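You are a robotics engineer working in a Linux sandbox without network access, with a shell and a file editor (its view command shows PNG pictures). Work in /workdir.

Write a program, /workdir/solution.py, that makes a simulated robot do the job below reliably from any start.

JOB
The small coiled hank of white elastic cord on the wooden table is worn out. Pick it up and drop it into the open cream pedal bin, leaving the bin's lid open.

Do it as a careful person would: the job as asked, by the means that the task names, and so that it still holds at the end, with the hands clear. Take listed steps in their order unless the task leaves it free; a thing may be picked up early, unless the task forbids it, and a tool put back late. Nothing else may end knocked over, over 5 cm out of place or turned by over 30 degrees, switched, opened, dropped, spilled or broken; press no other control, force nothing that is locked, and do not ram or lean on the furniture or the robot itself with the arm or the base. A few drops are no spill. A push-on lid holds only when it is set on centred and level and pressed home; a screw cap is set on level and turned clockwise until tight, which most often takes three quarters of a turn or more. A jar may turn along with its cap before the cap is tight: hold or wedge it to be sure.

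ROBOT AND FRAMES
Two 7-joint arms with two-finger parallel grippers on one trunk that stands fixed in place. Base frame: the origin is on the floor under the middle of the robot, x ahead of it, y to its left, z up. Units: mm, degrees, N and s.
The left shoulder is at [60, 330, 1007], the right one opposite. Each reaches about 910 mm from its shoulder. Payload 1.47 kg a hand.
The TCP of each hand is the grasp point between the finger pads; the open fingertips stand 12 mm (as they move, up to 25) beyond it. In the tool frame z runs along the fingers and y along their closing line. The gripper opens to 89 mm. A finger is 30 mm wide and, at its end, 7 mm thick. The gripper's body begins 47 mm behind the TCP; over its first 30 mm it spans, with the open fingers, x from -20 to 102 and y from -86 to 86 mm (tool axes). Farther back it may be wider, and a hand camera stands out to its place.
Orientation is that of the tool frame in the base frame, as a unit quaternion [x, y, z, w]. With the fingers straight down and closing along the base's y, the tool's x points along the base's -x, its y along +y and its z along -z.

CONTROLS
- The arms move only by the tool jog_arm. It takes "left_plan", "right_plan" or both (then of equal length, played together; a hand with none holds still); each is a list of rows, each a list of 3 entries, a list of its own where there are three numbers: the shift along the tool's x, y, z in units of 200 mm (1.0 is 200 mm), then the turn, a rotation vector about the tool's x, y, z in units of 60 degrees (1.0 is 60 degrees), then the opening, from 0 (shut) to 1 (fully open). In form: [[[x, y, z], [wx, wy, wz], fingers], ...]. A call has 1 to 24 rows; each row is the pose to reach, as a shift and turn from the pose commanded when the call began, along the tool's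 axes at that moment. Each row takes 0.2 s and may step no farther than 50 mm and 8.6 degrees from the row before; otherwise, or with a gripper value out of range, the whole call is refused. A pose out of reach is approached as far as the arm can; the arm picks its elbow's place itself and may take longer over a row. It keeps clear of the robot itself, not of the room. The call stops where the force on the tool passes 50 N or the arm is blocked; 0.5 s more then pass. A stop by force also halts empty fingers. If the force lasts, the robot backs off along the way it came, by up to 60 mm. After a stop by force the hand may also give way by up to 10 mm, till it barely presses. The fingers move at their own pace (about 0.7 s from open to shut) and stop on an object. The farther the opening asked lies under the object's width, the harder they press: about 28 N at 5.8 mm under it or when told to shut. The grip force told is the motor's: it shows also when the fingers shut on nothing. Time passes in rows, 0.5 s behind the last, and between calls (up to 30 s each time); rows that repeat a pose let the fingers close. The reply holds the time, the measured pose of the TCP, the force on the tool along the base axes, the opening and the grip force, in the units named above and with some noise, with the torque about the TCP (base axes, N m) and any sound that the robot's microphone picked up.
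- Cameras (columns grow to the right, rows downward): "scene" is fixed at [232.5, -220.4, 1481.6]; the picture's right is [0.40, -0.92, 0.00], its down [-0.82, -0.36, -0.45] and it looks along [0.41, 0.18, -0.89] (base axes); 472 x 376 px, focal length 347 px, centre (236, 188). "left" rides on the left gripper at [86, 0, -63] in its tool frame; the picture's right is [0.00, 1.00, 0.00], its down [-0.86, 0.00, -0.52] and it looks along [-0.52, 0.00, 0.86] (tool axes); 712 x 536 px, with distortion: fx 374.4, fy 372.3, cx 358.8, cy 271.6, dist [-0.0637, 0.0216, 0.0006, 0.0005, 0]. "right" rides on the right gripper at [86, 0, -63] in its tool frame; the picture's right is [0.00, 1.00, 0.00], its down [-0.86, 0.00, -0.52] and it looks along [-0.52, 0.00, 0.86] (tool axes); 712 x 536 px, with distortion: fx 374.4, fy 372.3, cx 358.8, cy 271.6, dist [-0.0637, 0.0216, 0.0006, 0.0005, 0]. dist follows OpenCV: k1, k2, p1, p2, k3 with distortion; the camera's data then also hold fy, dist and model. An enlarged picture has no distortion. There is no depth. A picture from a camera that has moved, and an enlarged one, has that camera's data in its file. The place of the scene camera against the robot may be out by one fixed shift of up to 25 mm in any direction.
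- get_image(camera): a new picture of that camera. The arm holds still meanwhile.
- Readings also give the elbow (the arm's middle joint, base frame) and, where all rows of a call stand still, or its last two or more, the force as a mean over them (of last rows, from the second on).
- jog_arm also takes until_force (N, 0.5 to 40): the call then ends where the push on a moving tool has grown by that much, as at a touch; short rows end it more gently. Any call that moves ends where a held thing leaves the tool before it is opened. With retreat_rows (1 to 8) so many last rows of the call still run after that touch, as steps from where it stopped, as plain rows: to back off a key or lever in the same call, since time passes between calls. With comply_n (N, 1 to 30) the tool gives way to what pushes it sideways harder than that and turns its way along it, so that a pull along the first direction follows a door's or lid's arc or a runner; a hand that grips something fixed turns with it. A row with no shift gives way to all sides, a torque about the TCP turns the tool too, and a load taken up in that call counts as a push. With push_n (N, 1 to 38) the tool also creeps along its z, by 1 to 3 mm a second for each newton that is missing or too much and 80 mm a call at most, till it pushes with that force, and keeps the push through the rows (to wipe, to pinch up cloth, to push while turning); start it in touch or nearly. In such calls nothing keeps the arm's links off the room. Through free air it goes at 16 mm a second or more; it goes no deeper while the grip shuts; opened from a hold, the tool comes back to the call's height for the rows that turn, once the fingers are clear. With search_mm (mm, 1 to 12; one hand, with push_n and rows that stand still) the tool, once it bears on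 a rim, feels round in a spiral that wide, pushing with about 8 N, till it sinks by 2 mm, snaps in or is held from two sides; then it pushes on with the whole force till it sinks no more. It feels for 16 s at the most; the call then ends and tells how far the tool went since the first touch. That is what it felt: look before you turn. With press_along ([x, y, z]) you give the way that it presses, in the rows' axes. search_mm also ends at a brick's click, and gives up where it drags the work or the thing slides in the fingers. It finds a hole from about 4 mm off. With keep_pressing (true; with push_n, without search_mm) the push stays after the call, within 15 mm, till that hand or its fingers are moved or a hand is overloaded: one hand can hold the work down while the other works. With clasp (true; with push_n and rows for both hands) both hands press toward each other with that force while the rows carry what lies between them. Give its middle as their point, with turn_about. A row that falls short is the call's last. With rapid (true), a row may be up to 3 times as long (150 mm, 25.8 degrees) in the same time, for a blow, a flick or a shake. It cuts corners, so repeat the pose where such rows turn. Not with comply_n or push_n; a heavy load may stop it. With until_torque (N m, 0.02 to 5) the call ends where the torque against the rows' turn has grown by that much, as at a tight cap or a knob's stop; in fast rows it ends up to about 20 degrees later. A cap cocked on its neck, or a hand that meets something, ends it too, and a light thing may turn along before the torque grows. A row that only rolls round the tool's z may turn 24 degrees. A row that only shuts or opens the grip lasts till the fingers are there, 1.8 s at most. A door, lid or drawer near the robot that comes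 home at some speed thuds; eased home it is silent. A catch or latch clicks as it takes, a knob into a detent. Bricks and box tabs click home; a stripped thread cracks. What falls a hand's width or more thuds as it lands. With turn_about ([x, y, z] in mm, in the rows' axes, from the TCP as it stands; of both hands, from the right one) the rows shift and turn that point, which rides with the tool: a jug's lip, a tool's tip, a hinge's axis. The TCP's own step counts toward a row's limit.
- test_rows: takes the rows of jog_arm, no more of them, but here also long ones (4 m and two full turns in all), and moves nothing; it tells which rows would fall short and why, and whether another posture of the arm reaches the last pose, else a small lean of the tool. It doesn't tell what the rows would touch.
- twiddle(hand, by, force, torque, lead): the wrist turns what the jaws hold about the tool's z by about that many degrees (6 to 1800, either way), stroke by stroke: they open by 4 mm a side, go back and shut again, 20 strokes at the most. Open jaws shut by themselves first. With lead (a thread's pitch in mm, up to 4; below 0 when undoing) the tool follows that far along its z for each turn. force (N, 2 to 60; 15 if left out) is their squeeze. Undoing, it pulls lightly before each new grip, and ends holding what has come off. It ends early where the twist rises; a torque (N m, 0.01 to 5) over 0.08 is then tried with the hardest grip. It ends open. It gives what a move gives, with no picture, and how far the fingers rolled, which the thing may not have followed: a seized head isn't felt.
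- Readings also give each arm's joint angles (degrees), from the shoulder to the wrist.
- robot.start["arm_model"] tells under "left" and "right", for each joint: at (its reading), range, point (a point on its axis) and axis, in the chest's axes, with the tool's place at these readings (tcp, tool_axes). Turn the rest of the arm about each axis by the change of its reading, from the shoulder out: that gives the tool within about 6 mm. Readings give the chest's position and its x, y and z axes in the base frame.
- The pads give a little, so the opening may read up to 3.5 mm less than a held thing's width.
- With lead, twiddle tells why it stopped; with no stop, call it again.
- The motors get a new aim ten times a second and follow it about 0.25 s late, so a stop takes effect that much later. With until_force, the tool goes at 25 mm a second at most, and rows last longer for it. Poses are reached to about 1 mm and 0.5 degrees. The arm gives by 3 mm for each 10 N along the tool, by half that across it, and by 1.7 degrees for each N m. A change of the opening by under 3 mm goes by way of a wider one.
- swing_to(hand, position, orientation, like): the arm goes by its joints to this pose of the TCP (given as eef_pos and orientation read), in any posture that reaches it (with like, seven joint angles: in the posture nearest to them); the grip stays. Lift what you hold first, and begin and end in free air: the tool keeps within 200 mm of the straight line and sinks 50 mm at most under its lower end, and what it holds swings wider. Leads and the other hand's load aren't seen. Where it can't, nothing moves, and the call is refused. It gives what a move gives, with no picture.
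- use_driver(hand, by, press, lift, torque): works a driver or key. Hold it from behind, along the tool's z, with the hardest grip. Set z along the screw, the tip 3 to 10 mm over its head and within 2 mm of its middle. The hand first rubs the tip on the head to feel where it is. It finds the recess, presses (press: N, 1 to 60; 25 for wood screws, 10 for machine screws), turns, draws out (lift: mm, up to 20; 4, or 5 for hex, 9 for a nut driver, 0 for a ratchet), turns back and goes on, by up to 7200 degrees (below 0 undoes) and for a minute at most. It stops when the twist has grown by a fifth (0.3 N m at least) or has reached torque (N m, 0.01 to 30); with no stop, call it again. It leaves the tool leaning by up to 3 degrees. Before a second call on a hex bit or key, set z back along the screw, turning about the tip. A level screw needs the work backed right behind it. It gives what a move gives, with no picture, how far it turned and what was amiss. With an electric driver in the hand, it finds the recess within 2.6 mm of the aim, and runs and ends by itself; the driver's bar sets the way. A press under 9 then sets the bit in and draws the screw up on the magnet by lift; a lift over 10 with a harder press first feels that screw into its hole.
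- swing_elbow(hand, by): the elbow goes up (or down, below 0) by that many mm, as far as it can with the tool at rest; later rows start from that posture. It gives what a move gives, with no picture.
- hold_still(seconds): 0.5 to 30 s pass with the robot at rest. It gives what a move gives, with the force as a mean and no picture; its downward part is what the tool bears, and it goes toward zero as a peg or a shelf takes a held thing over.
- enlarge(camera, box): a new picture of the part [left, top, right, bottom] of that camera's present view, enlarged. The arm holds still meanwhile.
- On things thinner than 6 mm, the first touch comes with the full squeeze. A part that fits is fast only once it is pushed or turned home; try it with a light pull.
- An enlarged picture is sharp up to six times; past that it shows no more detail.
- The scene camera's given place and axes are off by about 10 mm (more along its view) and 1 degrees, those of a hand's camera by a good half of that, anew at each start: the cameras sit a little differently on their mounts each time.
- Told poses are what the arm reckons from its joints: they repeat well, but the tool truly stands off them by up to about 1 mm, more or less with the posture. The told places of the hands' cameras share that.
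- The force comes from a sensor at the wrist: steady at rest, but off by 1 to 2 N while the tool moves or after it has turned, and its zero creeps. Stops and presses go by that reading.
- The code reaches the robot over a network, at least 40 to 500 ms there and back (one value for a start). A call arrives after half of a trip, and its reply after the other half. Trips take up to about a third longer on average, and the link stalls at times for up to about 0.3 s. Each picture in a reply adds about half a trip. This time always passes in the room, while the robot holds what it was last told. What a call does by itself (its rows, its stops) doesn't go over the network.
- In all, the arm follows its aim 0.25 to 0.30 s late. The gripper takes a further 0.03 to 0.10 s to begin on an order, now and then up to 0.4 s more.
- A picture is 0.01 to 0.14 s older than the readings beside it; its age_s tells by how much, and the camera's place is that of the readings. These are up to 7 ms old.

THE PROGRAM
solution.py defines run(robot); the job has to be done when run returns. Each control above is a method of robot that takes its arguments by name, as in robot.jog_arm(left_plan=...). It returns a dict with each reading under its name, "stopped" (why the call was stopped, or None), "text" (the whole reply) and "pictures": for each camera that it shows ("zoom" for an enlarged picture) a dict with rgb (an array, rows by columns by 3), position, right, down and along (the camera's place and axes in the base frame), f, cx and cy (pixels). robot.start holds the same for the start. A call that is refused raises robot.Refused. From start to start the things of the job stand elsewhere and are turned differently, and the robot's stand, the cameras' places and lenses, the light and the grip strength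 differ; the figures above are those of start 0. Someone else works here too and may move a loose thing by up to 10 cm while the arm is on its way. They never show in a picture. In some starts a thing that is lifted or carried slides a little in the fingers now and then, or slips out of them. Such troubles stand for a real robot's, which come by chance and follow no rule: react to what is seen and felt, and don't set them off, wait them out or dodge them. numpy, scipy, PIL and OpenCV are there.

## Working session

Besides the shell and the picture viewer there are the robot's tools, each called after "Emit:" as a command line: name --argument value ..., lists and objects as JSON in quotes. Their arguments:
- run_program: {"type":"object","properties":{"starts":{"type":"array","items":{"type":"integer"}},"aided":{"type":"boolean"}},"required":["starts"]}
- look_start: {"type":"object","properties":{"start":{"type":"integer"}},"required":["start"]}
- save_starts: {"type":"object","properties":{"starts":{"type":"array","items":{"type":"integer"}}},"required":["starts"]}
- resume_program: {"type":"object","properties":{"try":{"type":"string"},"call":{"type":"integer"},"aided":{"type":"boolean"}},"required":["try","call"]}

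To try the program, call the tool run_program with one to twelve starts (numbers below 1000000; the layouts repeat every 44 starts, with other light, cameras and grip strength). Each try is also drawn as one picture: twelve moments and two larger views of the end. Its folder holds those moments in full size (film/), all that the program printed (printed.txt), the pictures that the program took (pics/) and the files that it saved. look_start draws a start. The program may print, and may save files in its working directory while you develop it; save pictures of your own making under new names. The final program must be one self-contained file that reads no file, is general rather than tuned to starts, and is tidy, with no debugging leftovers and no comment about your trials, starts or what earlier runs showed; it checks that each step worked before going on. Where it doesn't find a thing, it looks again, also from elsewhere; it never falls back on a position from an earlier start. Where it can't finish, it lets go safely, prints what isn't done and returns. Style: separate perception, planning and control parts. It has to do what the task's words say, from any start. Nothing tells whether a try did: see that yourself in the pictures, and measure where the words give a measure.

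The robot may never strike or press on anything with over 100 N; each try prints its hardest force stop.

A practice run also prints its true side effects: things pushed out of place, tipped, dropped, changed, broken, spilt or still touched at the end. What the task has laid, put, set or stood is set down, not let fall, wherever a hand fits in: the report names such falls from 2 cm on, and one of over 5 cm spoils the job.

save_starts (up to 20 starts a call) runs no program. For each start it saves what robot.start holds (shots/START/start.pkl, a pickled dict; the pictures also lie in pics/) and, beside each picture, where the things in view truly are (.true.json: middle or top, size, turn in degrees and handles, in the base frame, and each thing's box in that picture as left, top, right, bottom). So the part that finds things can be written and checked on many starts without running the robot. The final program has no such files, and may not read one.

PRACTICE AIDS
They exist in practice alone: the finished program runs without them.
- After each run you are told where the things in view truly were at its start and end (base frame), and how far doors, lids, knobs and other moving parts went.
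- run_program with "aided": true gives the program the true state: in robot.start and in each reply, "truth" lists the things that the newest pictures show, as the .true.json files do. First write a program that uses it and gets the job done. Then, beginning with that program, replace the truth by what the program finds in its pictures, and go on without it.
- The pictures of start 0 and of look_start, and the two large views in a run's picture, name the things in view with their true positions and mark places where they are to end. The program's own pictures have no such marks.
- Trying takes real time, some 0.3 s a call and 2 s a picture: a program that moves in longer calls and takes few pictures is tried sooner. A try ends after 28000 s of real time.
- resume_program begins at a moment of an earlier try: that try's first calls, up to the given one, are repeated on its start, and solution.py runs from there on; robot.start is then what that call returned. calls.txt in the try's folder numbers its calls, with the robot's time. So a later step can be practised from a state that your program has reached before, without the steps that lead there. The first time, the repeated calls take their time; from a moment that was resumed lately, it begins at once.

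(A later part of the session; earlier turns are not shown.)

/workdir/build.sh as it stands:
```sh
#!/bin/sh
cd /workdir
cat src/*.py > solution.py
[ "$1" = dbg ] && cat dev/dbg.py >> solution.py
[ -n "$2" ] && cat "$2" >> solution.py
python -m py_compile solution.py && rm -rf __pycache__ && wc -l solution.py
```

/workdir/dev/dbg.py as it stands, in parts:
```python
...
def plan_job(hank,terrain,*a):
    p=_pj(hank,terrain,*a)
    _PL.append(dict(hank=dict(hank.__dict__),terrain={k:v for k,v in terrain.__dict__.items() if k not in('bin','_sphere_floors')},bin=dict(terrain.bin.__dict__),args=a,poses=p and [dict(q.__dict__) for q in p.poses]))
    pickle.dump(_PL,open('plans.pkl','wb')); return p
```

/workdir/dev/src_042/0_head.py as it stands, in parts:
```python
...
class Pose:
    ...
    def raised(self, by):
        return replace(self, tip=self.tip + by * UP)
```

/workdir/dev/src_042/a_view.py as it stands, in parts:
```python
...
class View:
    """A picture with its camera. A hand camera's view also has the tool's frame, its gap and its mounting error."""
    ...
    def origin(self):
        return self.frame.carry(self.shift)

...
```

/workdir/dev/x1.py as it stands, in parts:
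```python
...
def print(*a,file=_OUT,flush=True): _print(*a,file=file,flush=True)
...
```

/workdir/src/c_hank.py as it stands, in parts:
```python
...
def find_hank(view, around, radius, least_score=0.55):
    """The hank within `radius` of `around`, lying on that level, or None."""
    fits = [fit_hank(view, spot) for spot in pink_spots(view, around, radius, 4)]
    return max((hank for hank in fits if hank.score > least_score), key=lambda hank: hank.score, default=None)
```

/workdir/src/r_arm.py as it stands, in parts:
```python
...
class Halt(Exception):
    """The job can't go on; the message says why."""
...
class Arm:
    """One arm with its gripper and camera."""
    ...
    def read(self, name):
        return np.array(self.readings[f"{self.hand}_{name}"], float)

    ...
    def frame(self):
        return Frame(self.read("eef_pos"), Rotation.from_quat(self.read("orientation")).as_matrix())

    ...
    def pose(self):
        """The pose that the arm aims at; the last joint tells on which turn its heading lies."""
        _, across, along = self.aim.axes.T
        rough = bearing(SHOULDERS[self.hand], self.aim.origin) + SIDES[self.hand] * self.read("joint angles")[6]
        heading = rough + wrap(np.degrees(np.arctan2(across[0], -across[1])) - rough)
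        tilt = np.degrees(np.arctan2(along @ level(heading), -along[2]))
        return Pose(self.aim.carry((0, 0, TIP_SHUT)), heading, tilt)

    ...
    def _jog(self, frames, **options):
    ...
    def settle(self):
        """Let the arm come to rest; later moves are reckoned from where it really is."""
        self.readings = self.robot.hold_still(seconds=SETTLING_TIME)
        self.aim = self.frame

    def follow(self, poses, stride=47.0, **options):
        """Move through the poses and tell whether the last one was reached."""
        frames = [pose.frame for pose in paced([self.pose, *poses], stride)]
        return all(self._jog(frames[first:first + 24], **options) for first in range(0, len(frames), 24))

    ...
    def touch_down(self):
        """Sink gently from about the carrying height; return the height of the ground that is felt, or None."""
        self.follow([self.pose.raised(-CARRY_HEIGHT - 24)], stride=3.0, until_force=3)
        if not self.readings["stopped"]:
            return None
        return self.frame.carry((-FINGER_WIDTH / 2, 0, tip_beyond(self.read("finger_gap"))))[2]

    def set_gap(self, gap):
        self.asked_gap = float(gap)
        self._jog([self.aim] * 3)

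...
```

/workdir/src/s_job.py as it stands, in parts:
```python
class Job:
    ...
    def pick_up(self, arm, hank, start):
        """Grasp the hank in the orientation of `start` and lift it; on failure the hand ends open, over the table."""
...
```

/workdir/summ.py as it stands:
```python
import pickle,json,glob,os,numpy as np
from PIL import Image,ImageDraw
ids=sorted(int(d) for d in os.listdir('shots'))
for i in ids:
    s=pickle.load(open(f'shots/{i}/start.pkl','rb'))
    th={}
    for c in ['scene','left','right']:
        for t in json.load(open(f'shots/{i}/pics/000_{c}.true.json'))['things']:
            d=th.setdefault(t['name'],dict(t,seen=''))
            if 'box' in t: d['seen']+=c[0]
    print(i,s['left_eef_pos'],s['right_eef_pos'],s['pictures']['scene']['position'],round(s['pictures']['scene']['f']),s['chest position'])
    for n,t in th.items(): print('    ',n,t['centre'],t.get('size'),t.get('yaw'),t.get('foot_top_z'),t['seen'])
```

Emit:
run_program --starts '[71,115,89,88,90,92,94,95,96,97,98,99]'

```text
start 71: the program ran to its end; ended at 161 s after 105 calls; force stops 0; side effects: none; picture: runs/044_start71/film.png
truly, at the start (base frame, mm): elastic cord hank middle [764.0, 58.0, 753.0], turned -168.0 degrees; pedal bin middle [552.0, -112.0, 172.0], turned 20.0 degrees
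truly, at the end (base frame, mm): elastic cord hank middle [555.0, -51.0, 26.0], turned 153.0 degrees; pedal bin middle [552.0, -112.0, 172.0], turned 20.0 degrees
truly, parts that move: pedal bin lid turns from 0 (shut) to 94 (open) degrees: 94 at the start, 94 to 94 on the way, 94 at the end; left craft cupboard door turns from 0 (shut) to 108 (open) degrees: 0 at the start, 0 to 0 on the way, 0 at the end; pedal turns from 0 (shut) to 6 (open) degrees: -0 at the start, -0 to -0 on the way, -0 at the end
Done: the hank lies in the bin.

start 115: the program ran to its end; ended at 141 s after 77 calls; force stops 0; side effects: none; picture: runs/044_start115/film.png
truly, at the start (base frame, mm): elastic cord hank middle [764.0, 58.0, 753.0], turned -168.0 degrees; pedal bin middle [552.0, -112.0, 172.0], turned 20.0 degrees; sponge middle [805.0, -479.0, 816.0]; cotton square middle [890.0, -64.0, 763.0], its own corners [[888.0, 81.0, 764.0], [751.0, -54.0, 763.0], [888.0, -196.0, 763.0], [1026.0, -60.0, 763.0]], 100% lying open; wool pressing mat middle [897.0, -65.0, 756.0], turned -135.0 degrees
truly, at the end (base frame, mm): elastic cord hank middle [554.0, -95.0, 27.0], turned 176.0 degrees; pedal bin middle [552.0, -112.0, 172.0], turned 20.0 degrees
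truly, parts that move: pedal bin lid turns from 0 (shut) to 94 (open) degrees: 94 at the start, 94 to 94 on the way, 94 at the end; left craft cupboard door turns from 0 (shut) to 108 (open) degrees: 0 at the start, 0 to 0 on the way, 0 at the end; pedal turns from 0 (shut) to 6 (open) degrees: -0 at the start, -0 to -0 on the way, -0 at the end
Done: the hank lies in the bin.

start 89: the program ran to its end; ended at 164 s after 103 calls; force stops 0; side effects: none; picture: runs/044_start89/film.png
truly, at the start (base frame, mm): elastic cord hank middle [675.0, 309.0, 753.0], turned -128.0 degrees; pedal bin middle [340.0, -431.0, 172.0], turned 28.0 degrees; cotton square middle [775.0, 34.0, 763.0], its own corners [[671.0, 136.0, 764.0], [669.0, -58.0, 763.0], [867.0, -61.0, 763.0], [868.0, 133.0, 763.0]], 100% lying open; wool pressing mat middle [780.0, 38.0, 756.0], turned -90.0 degrees; stiff felt square middle [815.0, 225.0, 751.0], turned -96.0 degrees
truly, at the end (base frame, mm): elastic cord hank middle [370.0, -351.0, 27.0], turned -119.0 degrees; pedal bin middle [340.0, -431.0, 172.0], turned 28.0 degrees
truly, parts that move: die press lever turns from 0 (shut) to 36 (open) degrees: -0 at the start, -0 to -0 on the way, -0 at the end; pedal bin lid turns from 0 (shut) to 94 (open) degrees: 94 at the start, 94 to 94 on the way, 94 at the end; pedal turns from 0 (shut) to 6 (open) degrees: -0 at the start, -0 to -0 on the way, -0 at the end
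Done: the hank lies in the bin.

start 88: the program ran to its end; ended at 126 s after 66 calls; force stops 0; side effects: none; picture: runs/044_start88/film.png
truly, at the start (base frame, mm): elastic cord hank middle [692.0, 70.0, 753.0], turned -63.0 degrees; pedal bin middle [522.0, -218.0, 172.0], turned -109.0 degrees
truly, at the end (base frame, mm): elastic cord hank middle [457.0, -213.0, 27.0], turned 36.0 degrees; pedal bin middle [522.0, -218.0, 172.0], turned -109.0 degrees
truly, parts that move: pedal bin lid turns from 0 (shut) to 94 (open) degrees: 94 at the start, 94 to 94 on the way, 94 at the end; pedal turns from 0 (shut) to 6 (open) degrees: -0 at the start, -0 to -0 on the way, -0 at the end; left craft cupboard door turns from 0 (shut) to 108 (open) degrees: 0 at the start, 0 to 0 on the way, 0 at the end
Done: the hank lies in the bin.

start 90: the program crashed; ended at 197 s after 128 calls; force stops 0; side effects: none; picture: runs/044_start90/film.png
truly, at the start (base frame, mm): elastic cord hank middle [627.0, -39.0, 753.0], turned -151.0 degrees; pedal bin middle [407.0, -91.0, 172.0], turned 49.0 degrees; sponge middle [769.0, -515.0, 816.0]
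truly, at the end (base frame, mm): elastic cord hank middle [573.0, 47.0, 753.0], turned -135.0 degrees; pedal bin middle [407.0, -91.0, 172.0], turned 49.0 degrees
truly, parts that move: pedal bin lid turns from 0 (shut) to 94 (open) degrees: 94 at the start, 94 to 94 on the way, 94 at the end
Traceback (most recent call last):
  File "solution.py", line 1197, in run
    try: _run(_Spy(robot))
         ~~~~^^^^^^^^^^^^^
  File "solution.py", line 1138, in run
    job.do()
    ~~~~~~^^
  File "solution.py", line 943, in do
    hank, plan = self.choose_plan()
                 ~~~~~~~~~~~~~~~~^^
  File "solution.py", line 961, in choose_plan
    plan = plan_job(hank, self.terrain, self.hand, missed, self.relays < self.MOST_RELAYS)
  File "solution.py", line 1203, in plan_job
    pickle.dump(_PL,open('plans.pkl','wb')); return p
    ~~~~~~~~~~~^^^^^^^^^^^^^^^^^^^^^^^^^^^^
_pickle.PicklingError: Can't pickle <class '<run_path>.Pose'>: import of module '<run_path>' failed

start 92: the program ran to its end; ended at 191 s after 121 calls; force stops 0; side effects: none; picture: runs/044_start92/film.png
truly, at the start (base frame, mm): elastic cord hank middle [760.0, 83.0, 753.0], turned -160.0 degrees; pedal bin middle [508.0, -185.0, 172.0], turned -131.0 degrees; sponge middle [911.0, -515.0, 816.0]
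truly, at the end (base frame, mm): elastic cord hank middle [477.0, -201.0, 26.0], turned -64.0 degrees; pedal bin middle [508.0, -185.0, 172.0], turned -131.0 degrees
truly, parts that move: pedal bin lid turns from 0 (shut) to 94 (open) degrees: 94 at the start, 94 to 94 on the way, 94 at the end; pedal turns from 0 (shut) to 6 (open) degrees: -0 at the start, -0 to -0 on the way, -0 at the end; left craft cupboard door turns from 0 (shut) to 108 (open) degrees: 0 at the start, 0 to 0 on the way, 0 at the end
Done: the hank lies in the bin.

start 94: the program ran to its end; ended at 197 s after 111 calls; force stops 0; side effects: none; picture: runs/044_start94/film.png
truly, at the start (base frame, mm): elastic cord hank middle [718.0, 149.0, 753.0], turned -60.0 degrees; pedal bin middle [619.0, -290.0, 172.0], turned -144.0 degrees
truly, at the end (base frame, mm): elastic cord hank middle [653.0, -323.0, 26.0], turned 5.0 degrees; pedal bin middle [619.0, -290.0, 172.0], turned -144.0 degrees
truly, parts that move: die press lever turns from 0 (shut) to 36 (open) degrees: -0 at the start, -0 to -0 on the way, -0 at the end; pedal bin lid turns from 0 (shut) to 94 (open) degrees: 94 at the start, 94 to 94 on the way, 94 at the end; left craft cupboard door turns from 0 (shut) to 108 (open) degrees: 0 at the start, 0 to 0 on the way, 0 at the end; pedal turns from 0 (shut) to 6 (open) degrees: -0 at the start, -0 to -0 on the way, -0 at the end
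Done: the hank lies in the bin.

start 95: the program ran to its end; ended at 198 s after 111 calls; force stops 0; side effects: none; picture: runs/044_start95/film.png
truly, at the start (base frame, mm): elastic cord hank middle [790.0, 117.0, 753.0], turned 177.0 degrees; pedal bin middle [438.0, -137.0, 172.0], turned -73.0 degrees
truly, at the end (base frame, mm): elastic cord hank middle [430.0, -58.0, 26.0], turned 132.0 degrees; pedal bin middle [438.0, -137.0, 172.0], turned -73.0 degrees
truly, parts that move: pedal bin lid turns from 0 (shut) to 94 (open) degrees: 94 at the start, 94 to 94 on the way, 94 at the end; pedal turns from 0 (shut) to 6 (open) degrees: -0 at the start, -0 to -0 on the way, -0 at the end
Done: the hank lies in the bin.

start 96: the program ran to its end; ended at 207 s after 120 calls; force stops 0; side effects: none; picture: runs/044_start96/film.png
truly, at the start (base frame, mm): elastic cord hank middle [735.0, 210.0, 753.0], turned -162.0 degrees; pedal bin middle [682.0, -163.0, 172.0], turned -65.0 degrees
truly, at the end (base frame, mm): elastic cord hank middle [688.0, -129.0, 27.0], turned -108.0 degrees; pedal bin middle [682.0, -163.0, 172.0], turned -65.0 degrees
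truly, parts that move: pedal bin lid turns from 0 (shut) to 94 (open) degrees: 94 at the start, 94 to 94 on the way, 94 at the end; left craft cupboard door turns from 0 (shut) to 108 (open) degrees: 0 at the start, 0 to 0 on the way, 0 at the end; pedal turns from 0 (shut) to 6 (open) degrees: -0 at the start, -0 to -0 on the way, -0 at the end
Done: the hank lies in the bin.

start 97: the program crashed; ended at 91 s after 70 calls; force stops 0; side effects: none; picture: runs/044_start97/film.png
truly, at the start (base frame, mm): elastic cord hank middle [748.0, 154.0, 753.0], turned 166.0 degrees; pedal bin middle [569.0, -218.0, 172.0], turned 22.0 degrees
truly, at the end (base frame, mm): elastic cord hank middle [748.0, 152.0, 753.0], turned 161.0 degrees; pedal bin middle [569.0, -218.0, 172.0], turned 22.0 degrees
truly, parts that move: pedal bin lid turns from 0 (shut) to 94 (open) degrees: 94 at the start, 94 to 94 on the way, 94 at the end
Traceback (most recent call last):
  File "solution.py", line 1197, in run
    try: _run(_Spy(robot))
         ~~~~^^^^^^^^^^^^^
  File "solution.py", line 1138, in run
    job.do()
    ~~~~~~^^
  File "solution.py", line 943, in do
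    hank, plan = self.choose_plan()
                 ~~~~~~~~~~~~~~~~^^
  File "solution.py", line 961, in choose_plan
    plan = plan_job(hank, self.terrain, self.hand, missed, self.relays < self.MOST_RELAYS)
  File "solution.py", line 1203, in plan_job
    pickle.dump(_PL,open('plans.pkl','wb')); return p
    ~~~~~~~~~~~^^^^^^^^^^^^^^^^^^^^^^^^^^^^
_pickle.PicklingError: Can't pickle <class '<run_path>.Pose'>: import of module '<run_path>' failed

start 98: the program crashed; ended at 96 s after 65 calls; force stops 0; side effects: none; picture: runs/044_start98/film.png
truly, at the start (base frame, mm): elastic cord hank middle [745.0, 79.0, 753.0], turned 104.0 degrees; pedal bin middle [423.0, -79.0, 172.0], turned 70.0 degrees
truly, at the end (base frame, mm): elastic cord hank middle [744.0, 78.0, 753.0], turned 95.0 degrees; pedal bin middle [423.0, -79.0, 172.0], turned 70.0 degrees
Traceback (most recent call last):
  File "solution.py", line 1197, in run
    try: _run(_Spy(robot))
         ~~~~^^^^^^^^^^^^^
  File "solution.py", line 1138, in run
    job.do()
    ~~~~~~^^
  File "solution.py", line 943, in do
    hank, plan = self.choose_plan()
                 ~~~~~~~~~~~~~~~~^^
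  File "solution.py", line 961, in choose_plan
    plan = plan_job(hank, self.terrain, self.hand, missed, self.relays < self.MOST_RELAYS)
  File "solution.py", line 1203, in plan_job
    pickle.dump(_PL,open('plans.pkl','wb')); return p
    ~~~~~~~~~~~^^^^^^^^^^^^^^^^^^^^^^^^^^^^
_pickle.PicklingError: Can't pickle <class '<run_path>.Pose'>: import of module '<run_path>' failed

start 99: the program crashed; ended at 190 s after 107 calls; force stops 0; side effects: none; picture: runs/044_start99/film.png
truly, at the start (base frame, mm): elastic cord hank middle [600.0, 325.0, 753.0], turned 13.0 degrees; pedal bin middle [514.0, -362.0, 172.0], turned 134.0 degrees
truly, at the end (base frame, mm): elastic cord hank middle [594.0, 3.0, 753.0], turned 54.0 degrees; pedal bin middle [514.0, -362.0, 172.0], turned 134.0 degrees
Traceback (most recent call last):
  File "solution.py", line 1197, in run
    try: _run(_Spy(robot))
         ~~~~^^^^^^^^^^^^^
  File "solution.py", line 1138, in run
    job.do()
    ~~~~~~^^
  File "solution.py", line 943, in do
    hank, plan = self.choose_plan()
                 ~~~~~~~~~~~~~~~~^^
  File "solution.py", line 961, in choose_plan
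    plan = plan_job(hank, self.terrain, self.hand, missed, self.relays < self.MOST_RELAYS)
  File "solution.py", line 1203, in plan_job
    pickle.dump(_PL,open('plans.pkl','wb')); return p
    ~~~~~~~~~~~^^^^^^^^^^^^^^^^^^^^^^^^^^^^
_pickle.PicklingError: Can't pickle <class '<run_path>.Pose'>: import of module '<run_path>' failed
```

```bash
cd /workdir && python dev/summ.py 44
```

```text
044_start71 surveys 5 
     764,56,750 l>r c0.43 h-30 t35 z792 t35 pinch 26.4/2.1 
     597,86,753 r c0.05 h30 t0 z380 t0 pinch 25.3/2.2 band+ ok
044_start88 surveys 4 
     691,69,749 l c0.55 h-90 t0 z380 t25 pinch 25.2/2.0 band+ ok
044_start89 surveys 5 
     677,308,753 l>r c0.38 h30 t35 z795 t35 pinch 25.3/2.3 
     470,46,752 r c0.08 h42 t0 z380 t0 pinch 26.9/1.8 band+ ok
044_start90 surveys 7 
     628,-38,751 r>r c0.36 h12 t15 z793 t15 PICKFAIL 
     681,-27,750 r>r c0.39 h-30 t35 z792 t35 LEFT@[676.1, -28.6, 780.0] pinch 26.7/1.7 
     573,50,752 r c0.06 h18 t5 z380 t0 pinch 22.3/1.3 PICKFAIL 
     574,47,755 r c0.37 h6 t15 z380 t0
044_start92 surveys 6 
     759,86,753 l c0.40 h-12 t10 z422 t15 PICKFAIL 
     820,123,752 l>r c0.57 h0 t20 z794 t20 pinch 25.2/2.3 
     701,53,752 r c0.11 h18 t10 z380 t0 pinch 25.2/2.1 band+ ok
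044_start94 surveys 6 
     716,149,746 l>r c0.54 h-90 t0 z788 t0 PICKFAIL 
     749,102,747 l>r c0.64 h-90 t15 z789 t15 pinch 24.0/1.8 
     681,-4,751 r c0.07 h30 t0 z380 t0 pinch 25.2/1.8 band+ ok
044_start95 surveys 6 
     790,117,750 l c0.21 h-30 t15 z380 t0 PICKFAIL 
     810,180,752 l c0.24 h-24 t15 z380 t0 pinch 19.5/0.2! PICKFAIL 
     813,179,752 l c0.35 h-36 t15 z380 t0 pinch 24.4/1.9 band+ ok
044_start96 surveys 6 
     735,211,752 l>r c0.50 h-12 t0 z794 t0 PICKFAIL 
     821,220,754 l>r c0.55 h-24 t15 z796 t15 pinch 25.6/1.9 
     652,37,753 r c0.17 h30 t0 z380 t40 pinch 25.3/1.9 band+ ok
044_start97 surveys 5 
     748,153,749 l>r c0.62 h-42 t5 z791 t5 pinch 20.0/0.0! PICKFAIL 
     748,151,751 l>r c0.61 h-54 t15 z792 t15
044_start98 surveys 5 
     742,78,765 l>l c0.58 h-96 t15 z807 t15 pinch 19.1/0.1! PICKFAIL 
     738,79,765 r c0.87 h66 t25 z380 t0
044_start99 surveys 7 
     591,323,751 l>r c0.44 h-12 t0 z793 t0 PICKFAIL 
     652,315,750 l>r c0.50 h-24 t0 z792 t0 pinch 25.2/1.2 
     587,0,754 r c0.14 h30 t5 z380 t5 pinch 23.6/1.5 PICKFAIL 
     588,2,753 r c0.40 h18 t15 z380 t5
044_start115 surveys 5 
     762,62,749 l>r c0.44 h-30 t10 z791 t10 PICKFAIL 
     709,134,752 l c0.39 h-66 t0 z421 t10 pinch 25.5/1.1 band+ ok
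```

```bash
cd /workdir && sed -i 's/args=a,poses/args=[a[0]],poses/' dev/dbg.py && cat > dev/picks.sh <<'E'
#!/bin/sh
grep -E '^pick_up|touch_down.*->|pinch\(|jog_arm [a-z]* n3 |find_hank.* 40\)|holds|held thing' runs/$1/trace.txt | sed -E 's/.*jog_arm [a-z]* n3 .* ask ([0-9.]+) gap ([0-9.]+) gf ([0-9.]+) F \[[^,]*, [^,]*, ([^]]*)\].*/\1:\2:\3/; s/find_hank.*-> //; s/.*held thing.*/LEFT/' | tr '\n' ' ' | sed 's/pick_up(/\npick_up(/g; s/  */ /g' | cut -c1-1100 | tail -n +2; echo
E
chmod +x dev/picks.sh; for s in 90 95 97 98 99; do echo == $s; dev/picks.sh 044_start$s; done
```

```text
== 90
pick_up(right, Hank([628.9 -38.3 751.3] yaw -152 side 1 sc 0.81), Pose([628.9 -38.3 792.8] 12 15)) ... Hank([625.3 -40.4 751.3] yaw -152 side 1 sc 0.76) touch_down(right) -> 751.0 None 55.0:54.9:0.1 pick_up -> False 
pick_up(right, Hank([681.8 -27. 750.9] yaw -154 side 1 sc 0.75), Pose([681.8 -27. 792.4] -30 35)) ... Hank([678.6 -28.8 750.9] yaw -156 side 1 sc 0.78) touch_down(right) -> 750.5 Hank([678.8 -29.4 754. ] yaw -154 side 1 sc 0.79) 33.3:32.9:0.1 29.3:30.1:2.9 32.8:32.9:0.0 28.8:28.8:1.3 31.8:31.6:0.0 27.8:28.8:2.4 31.1:31.3:0.0 27.1:27.6:0.3 29.9:29.4:0.0 25.9:27.3:3.3 29.5:30.1:0.0 25.5:27.6:8.1 31.0:30.7:0.0 27.0:27.3:0.5 30.7:31.3:0.1 26.7:27.3:0.1 30.3:30.1:0.0 26.3:26.7:1.7 pinch(right, Pose([689. -35.2 759.6] -30 35), 30.8) -> True holds(right) -> True pick_up -> True holds(right) -> True touch_down(right) -> 750.9 55.0:54.9:0.1 
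pick_up(right, Hank([573.2 50.1 752.6] yaw -134 side 1 sc 0.78), Pose([573.2 50.1 794.1] 18 5)) ... Hank([570.7 48.3 752.6] yaw -134 side 1 sc 0.81) touch_down(right) -> 750.8 Hank([571.2 48. 754.3] yaw -136 side 1 sc 0.79) 27.8:27.6:0.2 23.8:23.9:0.6 26.6:26.0:0.0 22.6:22.9:1.5 25.7:25.7:0.0 21.7:22.0:1.3 24.7:25.1:0.0 20.7:22.0:4.4 25.6:25.7:0.2 21.6:22.3:1.3 pinch(right, Pose([571.6 47.3 752.6] 18 5), 25.3) -> True holds(right) -> False 55.0:54.9:0.0 pick_up -> False 

== 95
pick_up(left, Hank([790.5 117.7 750.8] yaw 178 side 1 sc 0.83), Pose([790.5 117.7 792.3] -30 15)) ... None pick_up -> False 
pick_up(left, Hank([810.6 180.1 752. ] yaw -174 side 1 sc 0.81), Pose([810.6 180.1 793.5] -24 15)) ... Hank([809.6 178.4 752. ] yaw -178 side 1 sc 0.85) touch_down(left) -> 748.5 Hank([809.8 178. 752. ] yaw -180 side 1 sc 0.83) 27.7:27.9:0.0 23.7:23.9:0.1 26.5:26.0:0.0 22.5:22.5:0.1 25.3:25.2:0.6 21.3:22.1:1.7 24.4:24.8:0.3 20.4:19.9:3.5 24.1:23.5:0.0 20.1:19.5:0.2 pinch(left, Pose([816.5 174.3 752.9] -24 15), 25.2) -> False 55.0:54.8:0.0 pick_up -> False 
pick_up(left, Hank([813.1 179.4 752.2] yaw 168 side 1 sc 0.79), Pose([813.1 179.4 793.7] -36 15)) ... Hank([811.8 177.6 752.2] yaw 168 side 1 sc 0.84) touch_down(left) -> 748.8 Hank([811.8 176.6 752.3] yaw 166 side 1 sc 0.87) 27.6:27.5:0.2 23.6:24.4:1.5 26.7:26.5:0.0 22.7:24.8:4.7 27.7:27.3:0.0 23.7:24.4:2.1 27.9:27.9:0.1 23.9:24.4:0.9 27.7:27.9:0.0 23.7:24.4:0.5 27.5:27.3:0.1 23.5:24.4:1.9 pinch(left, Pose([817.1 172. 753.2] -36 15), 25.1) -> True holds(left) -> True pick_up -> True holds(left) -> True holds(left) -> True 55.0:55.2:0.1 

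== 97
pick_up(left, Hank([748.6 153.9 749.6] yaw 168 side 1 sc 0.82), Pose([748.6 153.9 791.1] -42 5)) ... Hank([744.7 155.9 749.6] yaw 164 side 1 sc 0.83) touch_down(left) -> 749.6 Hank([746. 154.4 753.1] yaw 164 side 1 sc 0.83) 27.8:28.0:0.0 23.8:24.4:0.3 26.6:26.0:0.0 22.6:23.2:2.0 25.8:26.0:0.1 21.8:22.8:2.3 25.1:24.8:0.1 21.1:21.2:0.3 23.9:24.0:0.0 19.9:20.0:0.0 pinch(left, Pose([745.6 153.7 751.4] -42 5), 25.3) -> False 55.0:55.2:0.0 pick_up -> False 

== 98
pick_up(left, Hank([742.2 78. 765.6] yaw 106 side 1 sc 0.81), Pose([742.2 78. 807.1] -96 15)) ... Hank([744. 76.1 765.6] yaw 104 side 1 sc 0.83) touch_down(left) -> 749.6 Hank([744.1 79.7 753.1] yaw 102 side 1 sc 0.82) 27.4:26.9:0.1 23.4:23.1:0.0 26.2:26.0:0.1 22.2:22.1:0.2 25.0:25.2:0.0 21.0:21.2:0.0 23.8:24.4:0.1 19.8:19.1:0.1 pinch(left, Pose([743.1 73.4 754. ] -96 15), 24.9) -> False 55.0:55.2:0.1 pick_up -> False 

== 99
pick_up(left, Hank([591.9 323.7 751.2] yaw 18 side 1 sc 0.77), Pose([591.9 323.7 792.7] -12 0)) ... None pick_up -> False 
pick_up(left, Hank([652. 315.5 750.6] yaw 2 side 1 sc 0.83), Pose([652. 315.5 792.1] -24 0)) ... Hank([654.5 319.2 750.6] yaw 4 side 1 sc 0.79) touch_down(left) -> 750.0 Hank([657.8 317.6 753.5] yaw 4 side 1 sc 0.74) 28.3:28.1:0.0 24.3:25.2:3.0 27.8:28.1:0.0 23.8:25.2:5.6 29.1:28.8:0.0 25.1:25.2:1.2 pinch(left, Pose([657.3 318.5 750.5] -24 0), 25.8) -> True holds(left) -> True pick_up -> True holds(left) -> True touch_down(left) -> 750.3 55.0:55.3:0.0 
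pick_up(right, Hank([587.9 0. 754.8] yaw 60 side 1 sc 0.78), Pose([587.9 0. 796.3] 30 5)) ... Hank([585.9 3.7 754.8] yaw 64 side 1 sc 0.78) touch_down(right) -> 751.4 Hank([590.9 1.4 754.9] yaw 60 side 1 sc 0.77) 28.7:28.8:0.0 24.7:24.8:0.1 27.5:27.2:0.1 23.5:24.5:0.7 26.3:25.9:0.0 22.3:22.9:2.2 25.6:25.6:0.1 21.6:23.6:7.0 27.1:27.2:0.0 23.1:23.6:1.5 pinch(right, Pose([589.4 1.1 753.2] 30 5), 26.2) -> True holds(right) -> False 55.0:55.3:0.0 pick_up -> False 
```

```bash
cd /workdir && cat > dev/x3.py <<'E'

# ---- experiment: measure the true clearance at the pinch pose
_pinch=Arm.pinch
def _p3(self,pose,width):
    self.follow([pose]); self.settle(); self.follow([pose]); self.set_gap(width+3); self.set_gap(width+3)
    free=self.read('force')[2]; z0=self.frame.origin[2]; o=[]; p=self.pose
    for i in range(1,16):
        self._jog([p.raised(-.25*i).frame]*3); f=self.read('force')[2]-free; o.append(f'{self.frame.origin[2]-z0:.1f}/{f:.1f}')
        if f>2: break
    u=[]
    for j in range(i-1,-1,-1):
        self._jog([p.raised(-.25*j).frame]*3); f=self.read('force')[2]-free; u.append(f'{self.frame.origin[2]-z0:.1f}/{f:.1f}')
        if f<.3: break
    print(f't{pose.tilt:.0f} z0-aim {z0-pose.frame.origin[2]:.1f} down',' '.join(o),'up',' '.join(u))
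    return _pinch(self,pose,width)
Arm.pinch=_p3
E
./build.sh dbg dev/x3.py
```

```text
1219 solution.py
```

Emit:
run_program --starts '[90,97,98,99]'

```text
start 90: the program ran to its end; ended at 143 s after 99 calls; force stops 0; side effects: none; picture: runs/045_start90/film.png
truly, at the start (base frame, mm): elastic cord hank middle [627.0, -39.0, 753.0], turned -151.0 degrees; pedal bin middle [407.0, -91.0, 172.0], turned 49.0 degrees; sponge middle [769.0, -515.0, 816.0]
truly, at the end (base frame, mm): elastic cord hank middle [441.0, -32.0, 27.0], turned 7.0 degrees; pedal bin middle [407.0, -91.0, 172.0], turned 49.0 degrees
truly, parts that move: pedal bin lid turns from 0 (shut) to 94 (open) degrees: 94 at the start, 94 to 94 on the way, 94 at the end; pedal turns from 0 (shut) to 6 (open) degrees: -0 at the start, -0 to -0 on the way, -0 at the end
t0 z0-aim -0.3 down 0.0/0.0 0.0/-0.1 0.0/0.2 0.0/0.0 0.0/0.2 -0.5/1.5 -0.5/1.8 -0.5/1.8 -0.5/1.9 -0.5/2.7 up -0.5/2.9 -0.5/2.9 -0.5/2.8 -0.5/0.9 -0.5/0.5 -0.5/0.5 -0.5/0.4 -0.5/0.4 -0.5/0.5 0.5/-0.1
Done: the hank lies in the bin.

start 97: the program ran to its end; ended at 377 s after 267 calls; force stops 0; side effects: none; picture: runs/045_start97/film.png
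truly, at the start (base frame, mm): elastic cord hank middle [748.0, 154.0, 753.0], turned 166.0 degrees; pedal bin middle [569.0, -218.0, 172.0], turned 22.0 degrees
truly, at the end (base frame, mm): elastic cord hank middle [574.0, -150.0, 26.0], turned -161.0 degrees; pedal bin middle [569.0, -218.0, 172.0], turned 22.0 degrees
truly, parts that move: pedal bin lid turns from 0 (shut) to 94 (open) degrees: 94 at the start, 94 to 94 on the way, 94 at the end; left craft cupboard door turns from 0 (shut) to 108 (open) degrees: 0 at the start, 0 to 0 on the way, 0 at the end; pedal turns from 0 (shut) to 6 (open) degrees: -0 at the start, -0 to -0 on the way, -0 at the end
t10 z0-aim 0.8 down 0.0/0.1 -1.2/0.0 -1.1/-0.2 -1.1/-0.1 -1.1/0.2 -1.1/-0.2 -1.4/1.4 -1.4/1.9 -1.4/2.0 -1.4/2.0 -1.4/2.2 up -1.4/2.4 -1.4/2.1 -1.4/2.0 -1.4/2.0 -1.4/1.9 -1.4/0.7 -1.4/0.2
t0 z0-aim 0.2 down -0.8/0.2 -0.8/0.1 -0.8/0.3 -0.8/0.2 -0.8/0.3 -0.9/1.9 -0.9/2.2 up -0.9/2.2 -0.9/2.4 -0.9/0.4 -0.8/0.1
t10 z0-aim 0.2 down -0.1/0.0 -0.1/-0.1 -0.1/0.2 -0.9/0.8 -0.9/0.9 -0.9/0.9 -0.9/1.2 -1.0/2.2 up -1.0/2.4 -1.0/2.8 -0.9/1.0 -0.9/0.7 -0.9/0.2
t20 z0-aim 0.1 down 0.0/0.1 0.0/-0.1 0.0/-0.1 -0.7/0.8 -0.7/0.8 -0.7/0.8 -0.7/0.9 -0.7/2.3 up -0.7/2.4 -0.7/2.4 -0.7/0.6 -0.7/0.4 -0.7/0.0
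Done: the hank lies in the bin.

start 98: the program ran to its end; ended at 658 s after 439 calls; force stops 0; side effects: none; picture: runs/045_start98/film.png
truly, at the start (base frame, mm): elastic cord hank middle [745.0, 79.0, 753.0], turned 104.0 degrees; pedal bin middle [423.0, -79.0, 172.0], turned 70.0 degrees
truly, at the end (base frame, mm): elastic cord hank middle [390.0, -114.0, 26.0], turned -87.0 degrees; pedal bin middle [423.0, -79.0, 172.0], turned 70.0 degrees
truly, parts that move: pedal bin lid turns from 0 (shut) to 94 (open) degrees: 94 at the start, 94 to 94 on the way, 94 at the end; pedal turns from 0 (shut) to 6 (open) degrees: -0 at the start, -0 to -0 on the way, -0 at the end
t15 z0-aim -0.0 down 0.0/0.0 0.0/0.0 -0.6/1.0 -0.6/1.2 -0.6/1.3 -0.6/1.1 -0.7/2.6 up -0.7/2.4 -0.7/2.6 -0.7/2.4 -0.6/0.6 -0.6/0.2
t10 z0-aim -0.6 down 0.0/0.0 0.0/0.0 0.0/-0.1 -0.3/1.3 -0.3/1.9 -0.3/1.8 -0.3/2.6 up -0.3/2.4 -0.3/2.5 -0.3/2.5 -0.3/0.7 -0.2/0.2
t20 z0-aim -0.3 down 0.0/0.1 0.0/0.1 0.0/0.1 0.0/0.1 -0.4/1.5 -0.4/1.9 -0.4/1.9 -0.4/2.7 up -0.4/2.6 -0.4/2.6 -0.4/2.7 -0.4/0.9 -0.4/0.3 -0.4/0.2
t10 z0-aim -0.6 down 0.0/-0.1 0.0/0.0 0.0/0.0 -0.1/1.9 -0.1/2.4 up -0.1/2.5 -0.1/2.5 -0.1/0.8 0.0/0.3 0.0/0.2
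t20 z0-aim 0.0 down 0.0/-0.1 0.0/0.1 0.0/0.2 -0.5/1.3 -0.5/1.6 -0.5/1.7 -0.5/2.5 up -0.6/2.6 -0.6/2.5 -0.5/0.8 -0.5/0.6 -0.5/0.5 -0.5/0.4 -0.5/0.3
t10 z0-aim 0.8 down 0.0/0.0 -1.0/0.0 -1.0/0.0 -1.0/0.0 -1.0/0.0 -1.0/0.0 -1.2/1.5 -1.2/2.0 -1.2/2.1 up -1.2/2.1 -1.2/2.0 -1.2/2.0 -1.2/0.6 -1.2/0.1
t5 z0-aim 0.6 down 0.0/-0.1 -1.1/-0.1 -1.0/-0.1 -1.0/0.0 -1.0/-0.1 -1.0/-0.1 -1.4/1.1 -1.4/1.5 -1.4/1.3 -1.4/1.4 -1.5/2.4 up -1.5/2.4 -1.5/2.4 -1.5/2.4 -1.4/0.5 -1.4/0.2
t5 z0-aim 0.5 down 0.0/-0.2 -0.8/0.3 -0.8/0.3 -0.8/0.2 -0.8/0.2 -0.8/0.3 -0.8/1.9 -0.8/2.2 up -0.8/2.4 -0.8/2.3 -0.8/0.8 -0.8/0.3 -0.8/0.2
Done: the hank lies in the bin.

start 99: the program ran to its end; ended at 245 s after 143 calls; force stops 0; side effects: none; picture: runs/045_start99/film.png
truly, at the start (base frame, mm): elastic cord hank middle [600.0, 325.0, 753.0], turned 13.0 degrees; pedal bin middle [514.0, -362.0, 172.0], turned 134.0 degrees
truly, at the end (base frame, mm): elastic cord hank middle [460.0, -383.0, 26.0], turned -61.0 degrees; pedal bin middle [514.0, -362.0, 172.0], turned 134.0 degrees
truly, parts that move: pedal bin lid turns from 0 (shut) to 94 (open) degrees: 94 at the start, 94 to 94 on the way, 94 at the end; pedal turns from 0 (shut) to 6 (open) degrees: -0 at the start, -0 to -0 on the way, -0 at the end
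t0 z0-aim 0.2 down 0.0/0.0 0.0/-0.1 0.0/0.0 -1.0/0.5 -1.0/0.6 -0.9/2.1 up -0.9/2.4 -0.9/2.3 -0.7/0.6 -0.7/0.1
t0 z0-aim -0.2 down 0.0/0.3 0.0/0.3 0.0/0.1 -0.4/1.4 -0.4/2.5 up -0.4/2.7 -0.4/2.5 -0.4/2.3 -0.4/2.5 -0.4/0.4
Done: the hank lies in the bin.
```

```bash
cd /workdir && python dev/summ.py 45
```

```text
045_start90 surveys 4 
     628,-38,753 r c0.10 h0 t0 z380 t0 pinch 25.1/1.7 band+ ok
045_start97 surveys 7 
     748,154,745 l>r c0.58 h-48 t10 z787 t10 pinch 20.8/0.1! PICKFAIL 
     750,150,747 l>r c0.61 h-60 t0 z789 t0 pinch 26.4/2.1 
     669,99,752 r c0.15 h30 t10 z380 t0 pinch 22.0/1.0 PICKFAIL 
     673,100,752 r c0.45 h18 t20 z380 t0 pinch 25.2/1.6 band+ ok
045_start98 surveys 11 
     742,78,763 l>l c0.55 h-96 t15 z805 t15 pinch 19.9/0.4! PICKFAIL 
     740,79,759 l>l c0.56 h-84 t10 z801 t10 pinch 18.5/0.1! PICKFAIL 
     740,79,764 l>r c0.45 h54 t20 z806 t20 pinch 23.5/2.0 PICKFAIL 
     742,81,751 l>r c0.45 h42 t10 z793 t10 LEFT@[742.8, 76.6, 778.1] pinch 23.5/1.8 PICKFAIL 
     742,83,753 l>r c0.42 h30 t20 z795 t20 pinch 23.9/1.1 PICKFAIL 
     742,84,753 l>r c0.39 h42 t10 z795 t10 pinch 23.1/1.3 PICKFAIL 
     742,84,754 l>r c0.43 h18 t5 z796 t5 pinch 21.2/0.0! PICKFAIL 
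     745,85,753 l c0.18 h18 t5 z380 t0 pinch 24.4/1.3 band+ ok
045_start99 surveys 6 
     592,324,748 l>r c0.44 h-18 t0 z790 t0 PICKFAIL 
     587,243,749 l>r c0.45 h-12 t0 z791 t0 pinch 25.2/2.0 
     588,-0,753 r c0.13 h30 t0 z380 t5 pinch 25.2/2.1 band+ ok
```

```bash
cd /workdir && cat dev/x1.py; dev/picks.sh 045_start98 | sed -E 's/Pose\([^)]*\)//g' | cut -c1-700
```

```text
# ---- experiment: hold statistics
def _exp(robot):
    global LIGHT_GRIP
    job=Job(robot); _LOG.clear()
    for arm in job.arms.values(): arm.set_gap(OPEN_GAP); arm.rise()
    job.find_bin(); place=None; hand=None; home=None; shots=[]; S=SHOULDERS['left']
    try:
      for cyc,(tilt,off) in enumerate(CASES):
        job.hand,job.place=hand,place; hank=job.look_for_hank(); hand=job.hand; _LOG.clear()
        if place is not None and span(place,hank.centre)>20: print('   moved',int(span(place,hank.centre)))
        T=job.terrain=Terrain(job.clouds.values(),job.bin,job.table_height)
        if home is None:
            d=T.depth_in(T.bare)*(span(T.cells,S)<640); home=T.cells.reshape(-1,3)[d.argmax()]; print('home',home,d.max())
        c=grasp_costs('left',hank,T)
        if hand!='left': job.survey('left',hank.centre); hand='left'
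        offs=wrap(hank.side*(HEADINGS+90-hank.yaw)-62,180)
        c=np.where(c<NEVER,np.abs(wrap(offs-off,180))+np.abs(TILTS-tilt)+np.abs(HEADINGS-bearing(S,hank.centre))/100,NEVER)
        k=np.unravel_index(c.argmin(),c.shape); arm=job.arms['left']; place=hank.centre
        above=Pose(at_height(hank.centre,hank.ground+45),HEADINGS[k],TILTS[k]); st={}
        op=Arm.pinch
        def pinch(a,p,w):
            n=robot.n; v0=a.finger_views[-1].rgb; r=op(a,p,w); st.update(w=round(w,1),gap=float(a.read('finger_gap')),gf=float(a.read('grip_force')),calls=robot.n-n,ok=bool(r))
            shots.append([cyc,v0,a.look(False).rgb]); return r
        Arm.pinch=pinch; ok=job.pick_up(arm,hank,above); Arm.pinch=op
        head=f"C{cyc} side {hank.side} tilt {above.tilt:.0f} off {offs[k]:.0f} w{st.get('w')} {st.get('gap')}/{st.get('gf')} n{st.get('calls')}"
        if not ok: print(head,'PICKFAIL' if not st.get('ok') else 'LIFTLOSS'); continue
        t0=arm.readings['time_s']; H=Pose(at_height(home,above.tip[2]),float(bearing(S,home)),above.tilt); out=[]
        ok=arm.follow([H]) and arm.holds()
        for rep in range(1):
            if not ok: break
            out.append(f"{arm.read('finger_gap')}/{arm.read('grip_force')}")
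            ok=arm.follow([Pose(H.tip+[0,60*np.sin(j*np.pi/4),30-30*np.cos(j*np.pi/4)],H.heading+14*np.sin(j*np.pi/8),max(0,H.tilt-15*np.sin(j*np.pi/16))) for j in range(1,17)]) and arm.holds()
        print(head,'OK' if ok else 'LOST',round(arm.readings['time_s']-t0,1),' '.join(out))
        job.set_down(arm); place=arm.pose.tip
    except Halt as e: print('halt',e)
    pickle.dump([[s[0]]+[im[250:480,200:520] for im in s[1:]] for s in shots],open('shots.pkl','wb'))
_run=_exp
_print=print; _OUT=open('res.txt','w')
def print(*a,file=_OUT,flush=True): _print(*a,file=file,flush=True)
CASES=[(45,o) for o in (0,45,60,75,90,-75,-60,-45)]+[(30,o) for o in (-60,-75,90,75,60,45)]
pick_up(left, Hank([742.3 78.4 763.7] yaw 106 side 1 sc 0.81), ) ... Hank([744.7 77.1 763.7] yaw 104 side 1 sc 0.84) touch_down(left) -> 749.6 Hank([744.2 80. 753.1] yaw 102 side 1 sc 0.81) 27.9:27.9:0.1 27.9:27.9:0.0 27.9:27.9:0.0 27.9:27.9:0.0 27.9:27.9:0.1 27.9:27.9:0.1 27.9:27.9:0.1 27.9:27.9:0.0 27.9:27.9:0.0 27.9:27.9:0.1 27.9:27.9:0.1 27.9:27.9:0.0 27.9:27.9:0.0 27.9:27.9:0.0 27.4:27.9:0.2 23.4:22.9:0.6 26.2:26.0:0.1 22.2:22.1:0.2 25.0:25.2:0.0 21.0:21.2:0.1 23.8:23.9:0.1 19.8:19.9:0.4 pinch(left, , 24.9) -> False 55.0:55.2:0.1 pick_up -> False 
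pick_up(left, Hank([740. 79.3 759.6] yaw 98 side 1 sc 0.82), ) ... Hank([744. 76.4 759.6] yaw 96 side 1 sc 0.85) touch_down(left) -> 750.0 Hank([743.3 77.9 753.5] yaw 94 side 1 sc 0.80) 26.6:26.0:0.2 26.6:26.0:0.0 26.6:26.0:0.1 26.6:26.0:0.0 26.6:26.0:0.1 26.6:26.0:0.1 26.6:26.0:0.0 26.6:26.0:0.0 26.6:26.0:0.0 26.6:26.0:0.0 26.6:26.0:0.0 26.6:26.0:0.0 26.6:26.0:0.0 26.6:26.0:0.1 26.1:26.0:0.0 22.1:22.5:0.4 24.9:25.2:0.0 20.9:21.2:0.1 23.7:23.1:0.3 19.7:19.1:0.1 22.5:22.5:0.0 18.5:18.5:0.1 pinch(left, , 23.6) -> False 55.0:54.4:0.1 pick_up -> False 
pick_up(left, Hank([740.8 79.7 764.8] yaw 90 side 1 sc 0.82), ) ... Hank([745.6 78.1 764.8] yaw 92 side 1 sc 0.79) touch_down(left) -> 749.7 Hank([744.5 75. 753.2] yaw 90 side 1 sc 0.74) 30.6:30.4:0.2 30.6:30.4:0.0 30.6:30.4:0.1 30.6:30.4:0.0 30.6:30.4:0.0 30.6:30.4:0.1 30.6:30.4:0.1 30.6:30.4:0.1 30.6:30.4:0.1 30.6:30.4:0.1 30.6:30.4:0.0 30.6:30.4:0.2 30.6:30.4:0.1 30.6:30.4:0.1 30.6:30.4:0.2 30.6:30.4:0.1 30.1:30.4:0.0 26.1:26.5:0.0 28.9:28.3:0.0 24.9:25.2:0.7 27.7:27.9:0.1 23.7:24.8:1.4 26.8:26.9:0.0 22.8:24.4:2.7 26.2:26.0:0.0 22.2:23.9:4.2 27.0:26.9:0.0 23.0:23.5:2.0 pinch(left, , 27.6) -> True holds(left) -> False 55.0:54.8:0.2 pick_up -> False 
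pick_up(left, Hank([742.7 81.7 751.2] yaw 82 side 1 sc 0.82), ) ... Hank([743.4 76.2 751.2] yaw 82 side 1 sc 0.77) touch_down(left) -> 749.6 Hank([744.2 76.6 753.1] yaw 82 side 1 sc 0.75) 31.5:31.5:0.1 31.5:31.5:0.1 31.5:31.5:0.0 31.5:31.5:0.1 31.5:31.5:0.1 31.5:31.5:0.1 31.5:31.5:0.1 31.5:31.5:0.0 31.5:31.5:0.1 31.5:31.5:0.2 31.5:31.5:0.3 31.5:31.5:0.0 31.0:31.5:0.0 27.0:26.9:0.1 29.8:29.6:0.1 25.8:26.0:0.8 28.7:28.8:0.1 24.7:24.4:0.3 27.5:27.5:0.1 23.5:24.4:1.5 26.6:26.0:0.0 22.6:23.9:4.0 27.3:27.5:0.0 23.3:23.9:0.3 27.0:26.9:0.1 23.0:23.5:1.8 pinch(left, , 28.5) -> True holds(left) -> False 55.0:54.8:0.1 pick_up -> False 
pick_up(left, Hank([742.6 83.6 753.7] yaw 70 side 1 sc 0.82), ) ... Hank([743.9 79.2 753.7] yaw 70 side 1 sc 0.81) touch_down(left) -> 749.6 Hank([744.4 78.9 753.1] yaw 70 side 1 sc 0.77) 31.5:31.9:0.2 31.5:31.9:0.0 31.5:31.9:0.1 31.5:31.9:0.1 31.5:31.9:0.0 31.5:31.9:0.0 31.5:31.9:0.2 31.5:31.9:0.2 31.5:31.5:0.0 31.5:31.9:0.0 31.5:31.9:0.0 31.5:31.9:0.0 31.5:31.9:0.1 31.5:31.9:0.1 31.5:31.9:0.0 31.5:31.9:0.1 31.0:31.9:0.1 27.0:26.9:0.1 29.8:30.0:0.1 25.8:26.0:0.0 28.6:28.8:0.0 24.6:25.2:0.1 27.4:27.3:0.1 23.4:24.8:2.3 26.7:26.5:0.0 22.7:23.9:3.0 26.3:26.5:0.1 22.3:23.9:4.6 27.2:27.3:0.0 23.2:23.9:1.1 pinch(left, , 28.5) -> True holds(left) -> False 55.0:55.2:0.1 pick_up -> False 
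pick_up(left, Hank([742.9 84.7 753.4] yaw 62 side 1 sc 0.82), ) ... Hank([745.4 80.4 753.4] yaw 60 side 1 sc 0.79) touch_down(left) -> 749.5 Hank([745.3 80.3 753. ] yaw 60 side 1 sc 0.76) 27.9:28.3:0.1 27.9:28.3:0.0 27.9:28.3:0.1 27.9:28.3:0.2 27.9:28.3:0.1 27.9:28.3:0.1 27.9:28.3:0.0 27.9:28.3:0.0 27.9:28.3:0.1 27.9:27.9:0.1 27.9:27.9:0.0 27.9:27.9:0.1 27.9:27.9:0.1 27.9:27.9:0.0 27.9:28.3:0.1 27.9:28.3:0.2 27.4:27.3:0.1 23.4:23.9:0.8 26.3:26.0:0.1 22.3:23.5:3.7 27.0:27.3:0.1 23.0:23.1:0.0 26.5:26.5:0.1 22.5:23.1:1.3 pinch(left, , 24.9) -> True holds(left) -> False 55.0:55.2:0.2 pick_up -> False 
pick_up(left, Hank([742. 84.8 754.3] yaw 64 side 1 sc 0.82), ) ... Hank([744. 81.3 754.3] yaw 60 side 1 sc 0.75) touch_down(left) -> 749.7 Hank([744.5 81.3 753.2] yaw 60 side 1 sc 0.68) 31.9:31.3:0.0 31.9:31.3:0.0 31.9:31.3:0.1 31.9:31.3:0.0 31.9:31.3:0.0 31.9:31.3:0.0 31.9:31.3:0.1 31.9:31.3:0.0 31.9:31.5:0.1 31.9:31.5:0.4 31.9:31.5:0.2 31.9:31.5:0.4 31.9:31.3:0.0 31.9:31.3:0.1 31.9:31.5:0.1 31.9:31.5:0.0 31.9:31.5:0.1 31.9:31.3:0.2 31.4:31.5:0.1 27.4:27.5:0.1 30.2:30.4:0.0 26.2:24.4:3.0 29.8:30.0:0.1 25.8:26.0:0.0 28.6:27.9:0.1 24.6:24.8:0.0 27.4:27.5:0.1 23.4:23.5:0.0 26.2:25.6:0.1 22.2:22.1:0.6 25.0:24.8:0.1 21.0:21.2:0.2 pinch(left, , 28.9) -> False 55.0:54.8:0.1 pick_up -> False 
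pick_up(left, Hank([745.6 85.7 753. ] yaw 46 side 1 sc 0.81), ) ... Hank([746.1 81.2 753. ] yaw 46 side 1 sc 0.75) touch_down(left) -> 749.3 Hank([747.2 81.2 752.8] yaw 46 side 1 sc 0.70) 28.8:29.2:0.0 28.8:29.2:0.0 28.8:29.2:0.0 28.8:28.8:0.0 28.8:29.2:0.1 28.8:29.2:0.0 28.8:29.2:0.0 28.8:29.2:0.1 28.8:28.8:0.1 28.8:29.2:0.0 28.8:29.2:0.4 28.8:29.2:0.1 28.8:29.2:0.1 28.8:28.8:0.2 28.8:29.2:0.0 28.3:28.8:0.1 24.3:24.4:0.5 27.1:27.3:0.0 23.1:24.4:2.2 26.4:26.0:0.0 22.4:23.9:4.9 27.4:27.5:0.0 23.4:24.4:1.3 pinch(left, , 25.8) -> True holds(left) -> True pick_up -> True holds(left) -> True holds(left) -> True 55.0:55.2:0.1 
```

```bash
cd /workdir && cat > dev/x4.py <<'E'

# ---- experiment: zoomed pictures during the pinch
_pinch=Arm.pinch; _SH=[]; _NP=[0]
def _p4(self,pose,width):
    _NP[0]+=1
    if _NP[0]>3: pickle.dump(_SH,open('shots.pkl','wb')); raise Halt('experiment over')
    sg=Arm.set_gap; k=[0]
    def set_gap(a,g):
        sg(a,g); k[0]+=1
        if k[0]==1 or k[0]%2==0:
            r=a.robot.enlarge(camera=a.hand,box=[260,300,460,450]); v=View(r['pictures']['zoom'],shift=a.camera_shift)
            _SH.append((f"{_NP[0]} t{pose.tilt:.0f} {g:.1f} {a.read('finger_gap')} {a.read('grip_force')}",v.rgb,[t for t in r.get('truth',[]) if t['name'][:3]=='ela'],dict(pose.__dict__),a.frame.origin,a.camera_shift))
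    Arm.set_gap=set_gap
    try: return _pinch(self,pose,width)
    finally: Arm.set_gap=sg; pickle.dump(_SH,open('shots.pkl','wb'))
Arm.pinch=_p4
E
./build.sh dbg dev/x4.py
```

```text
1219 solution.py
```

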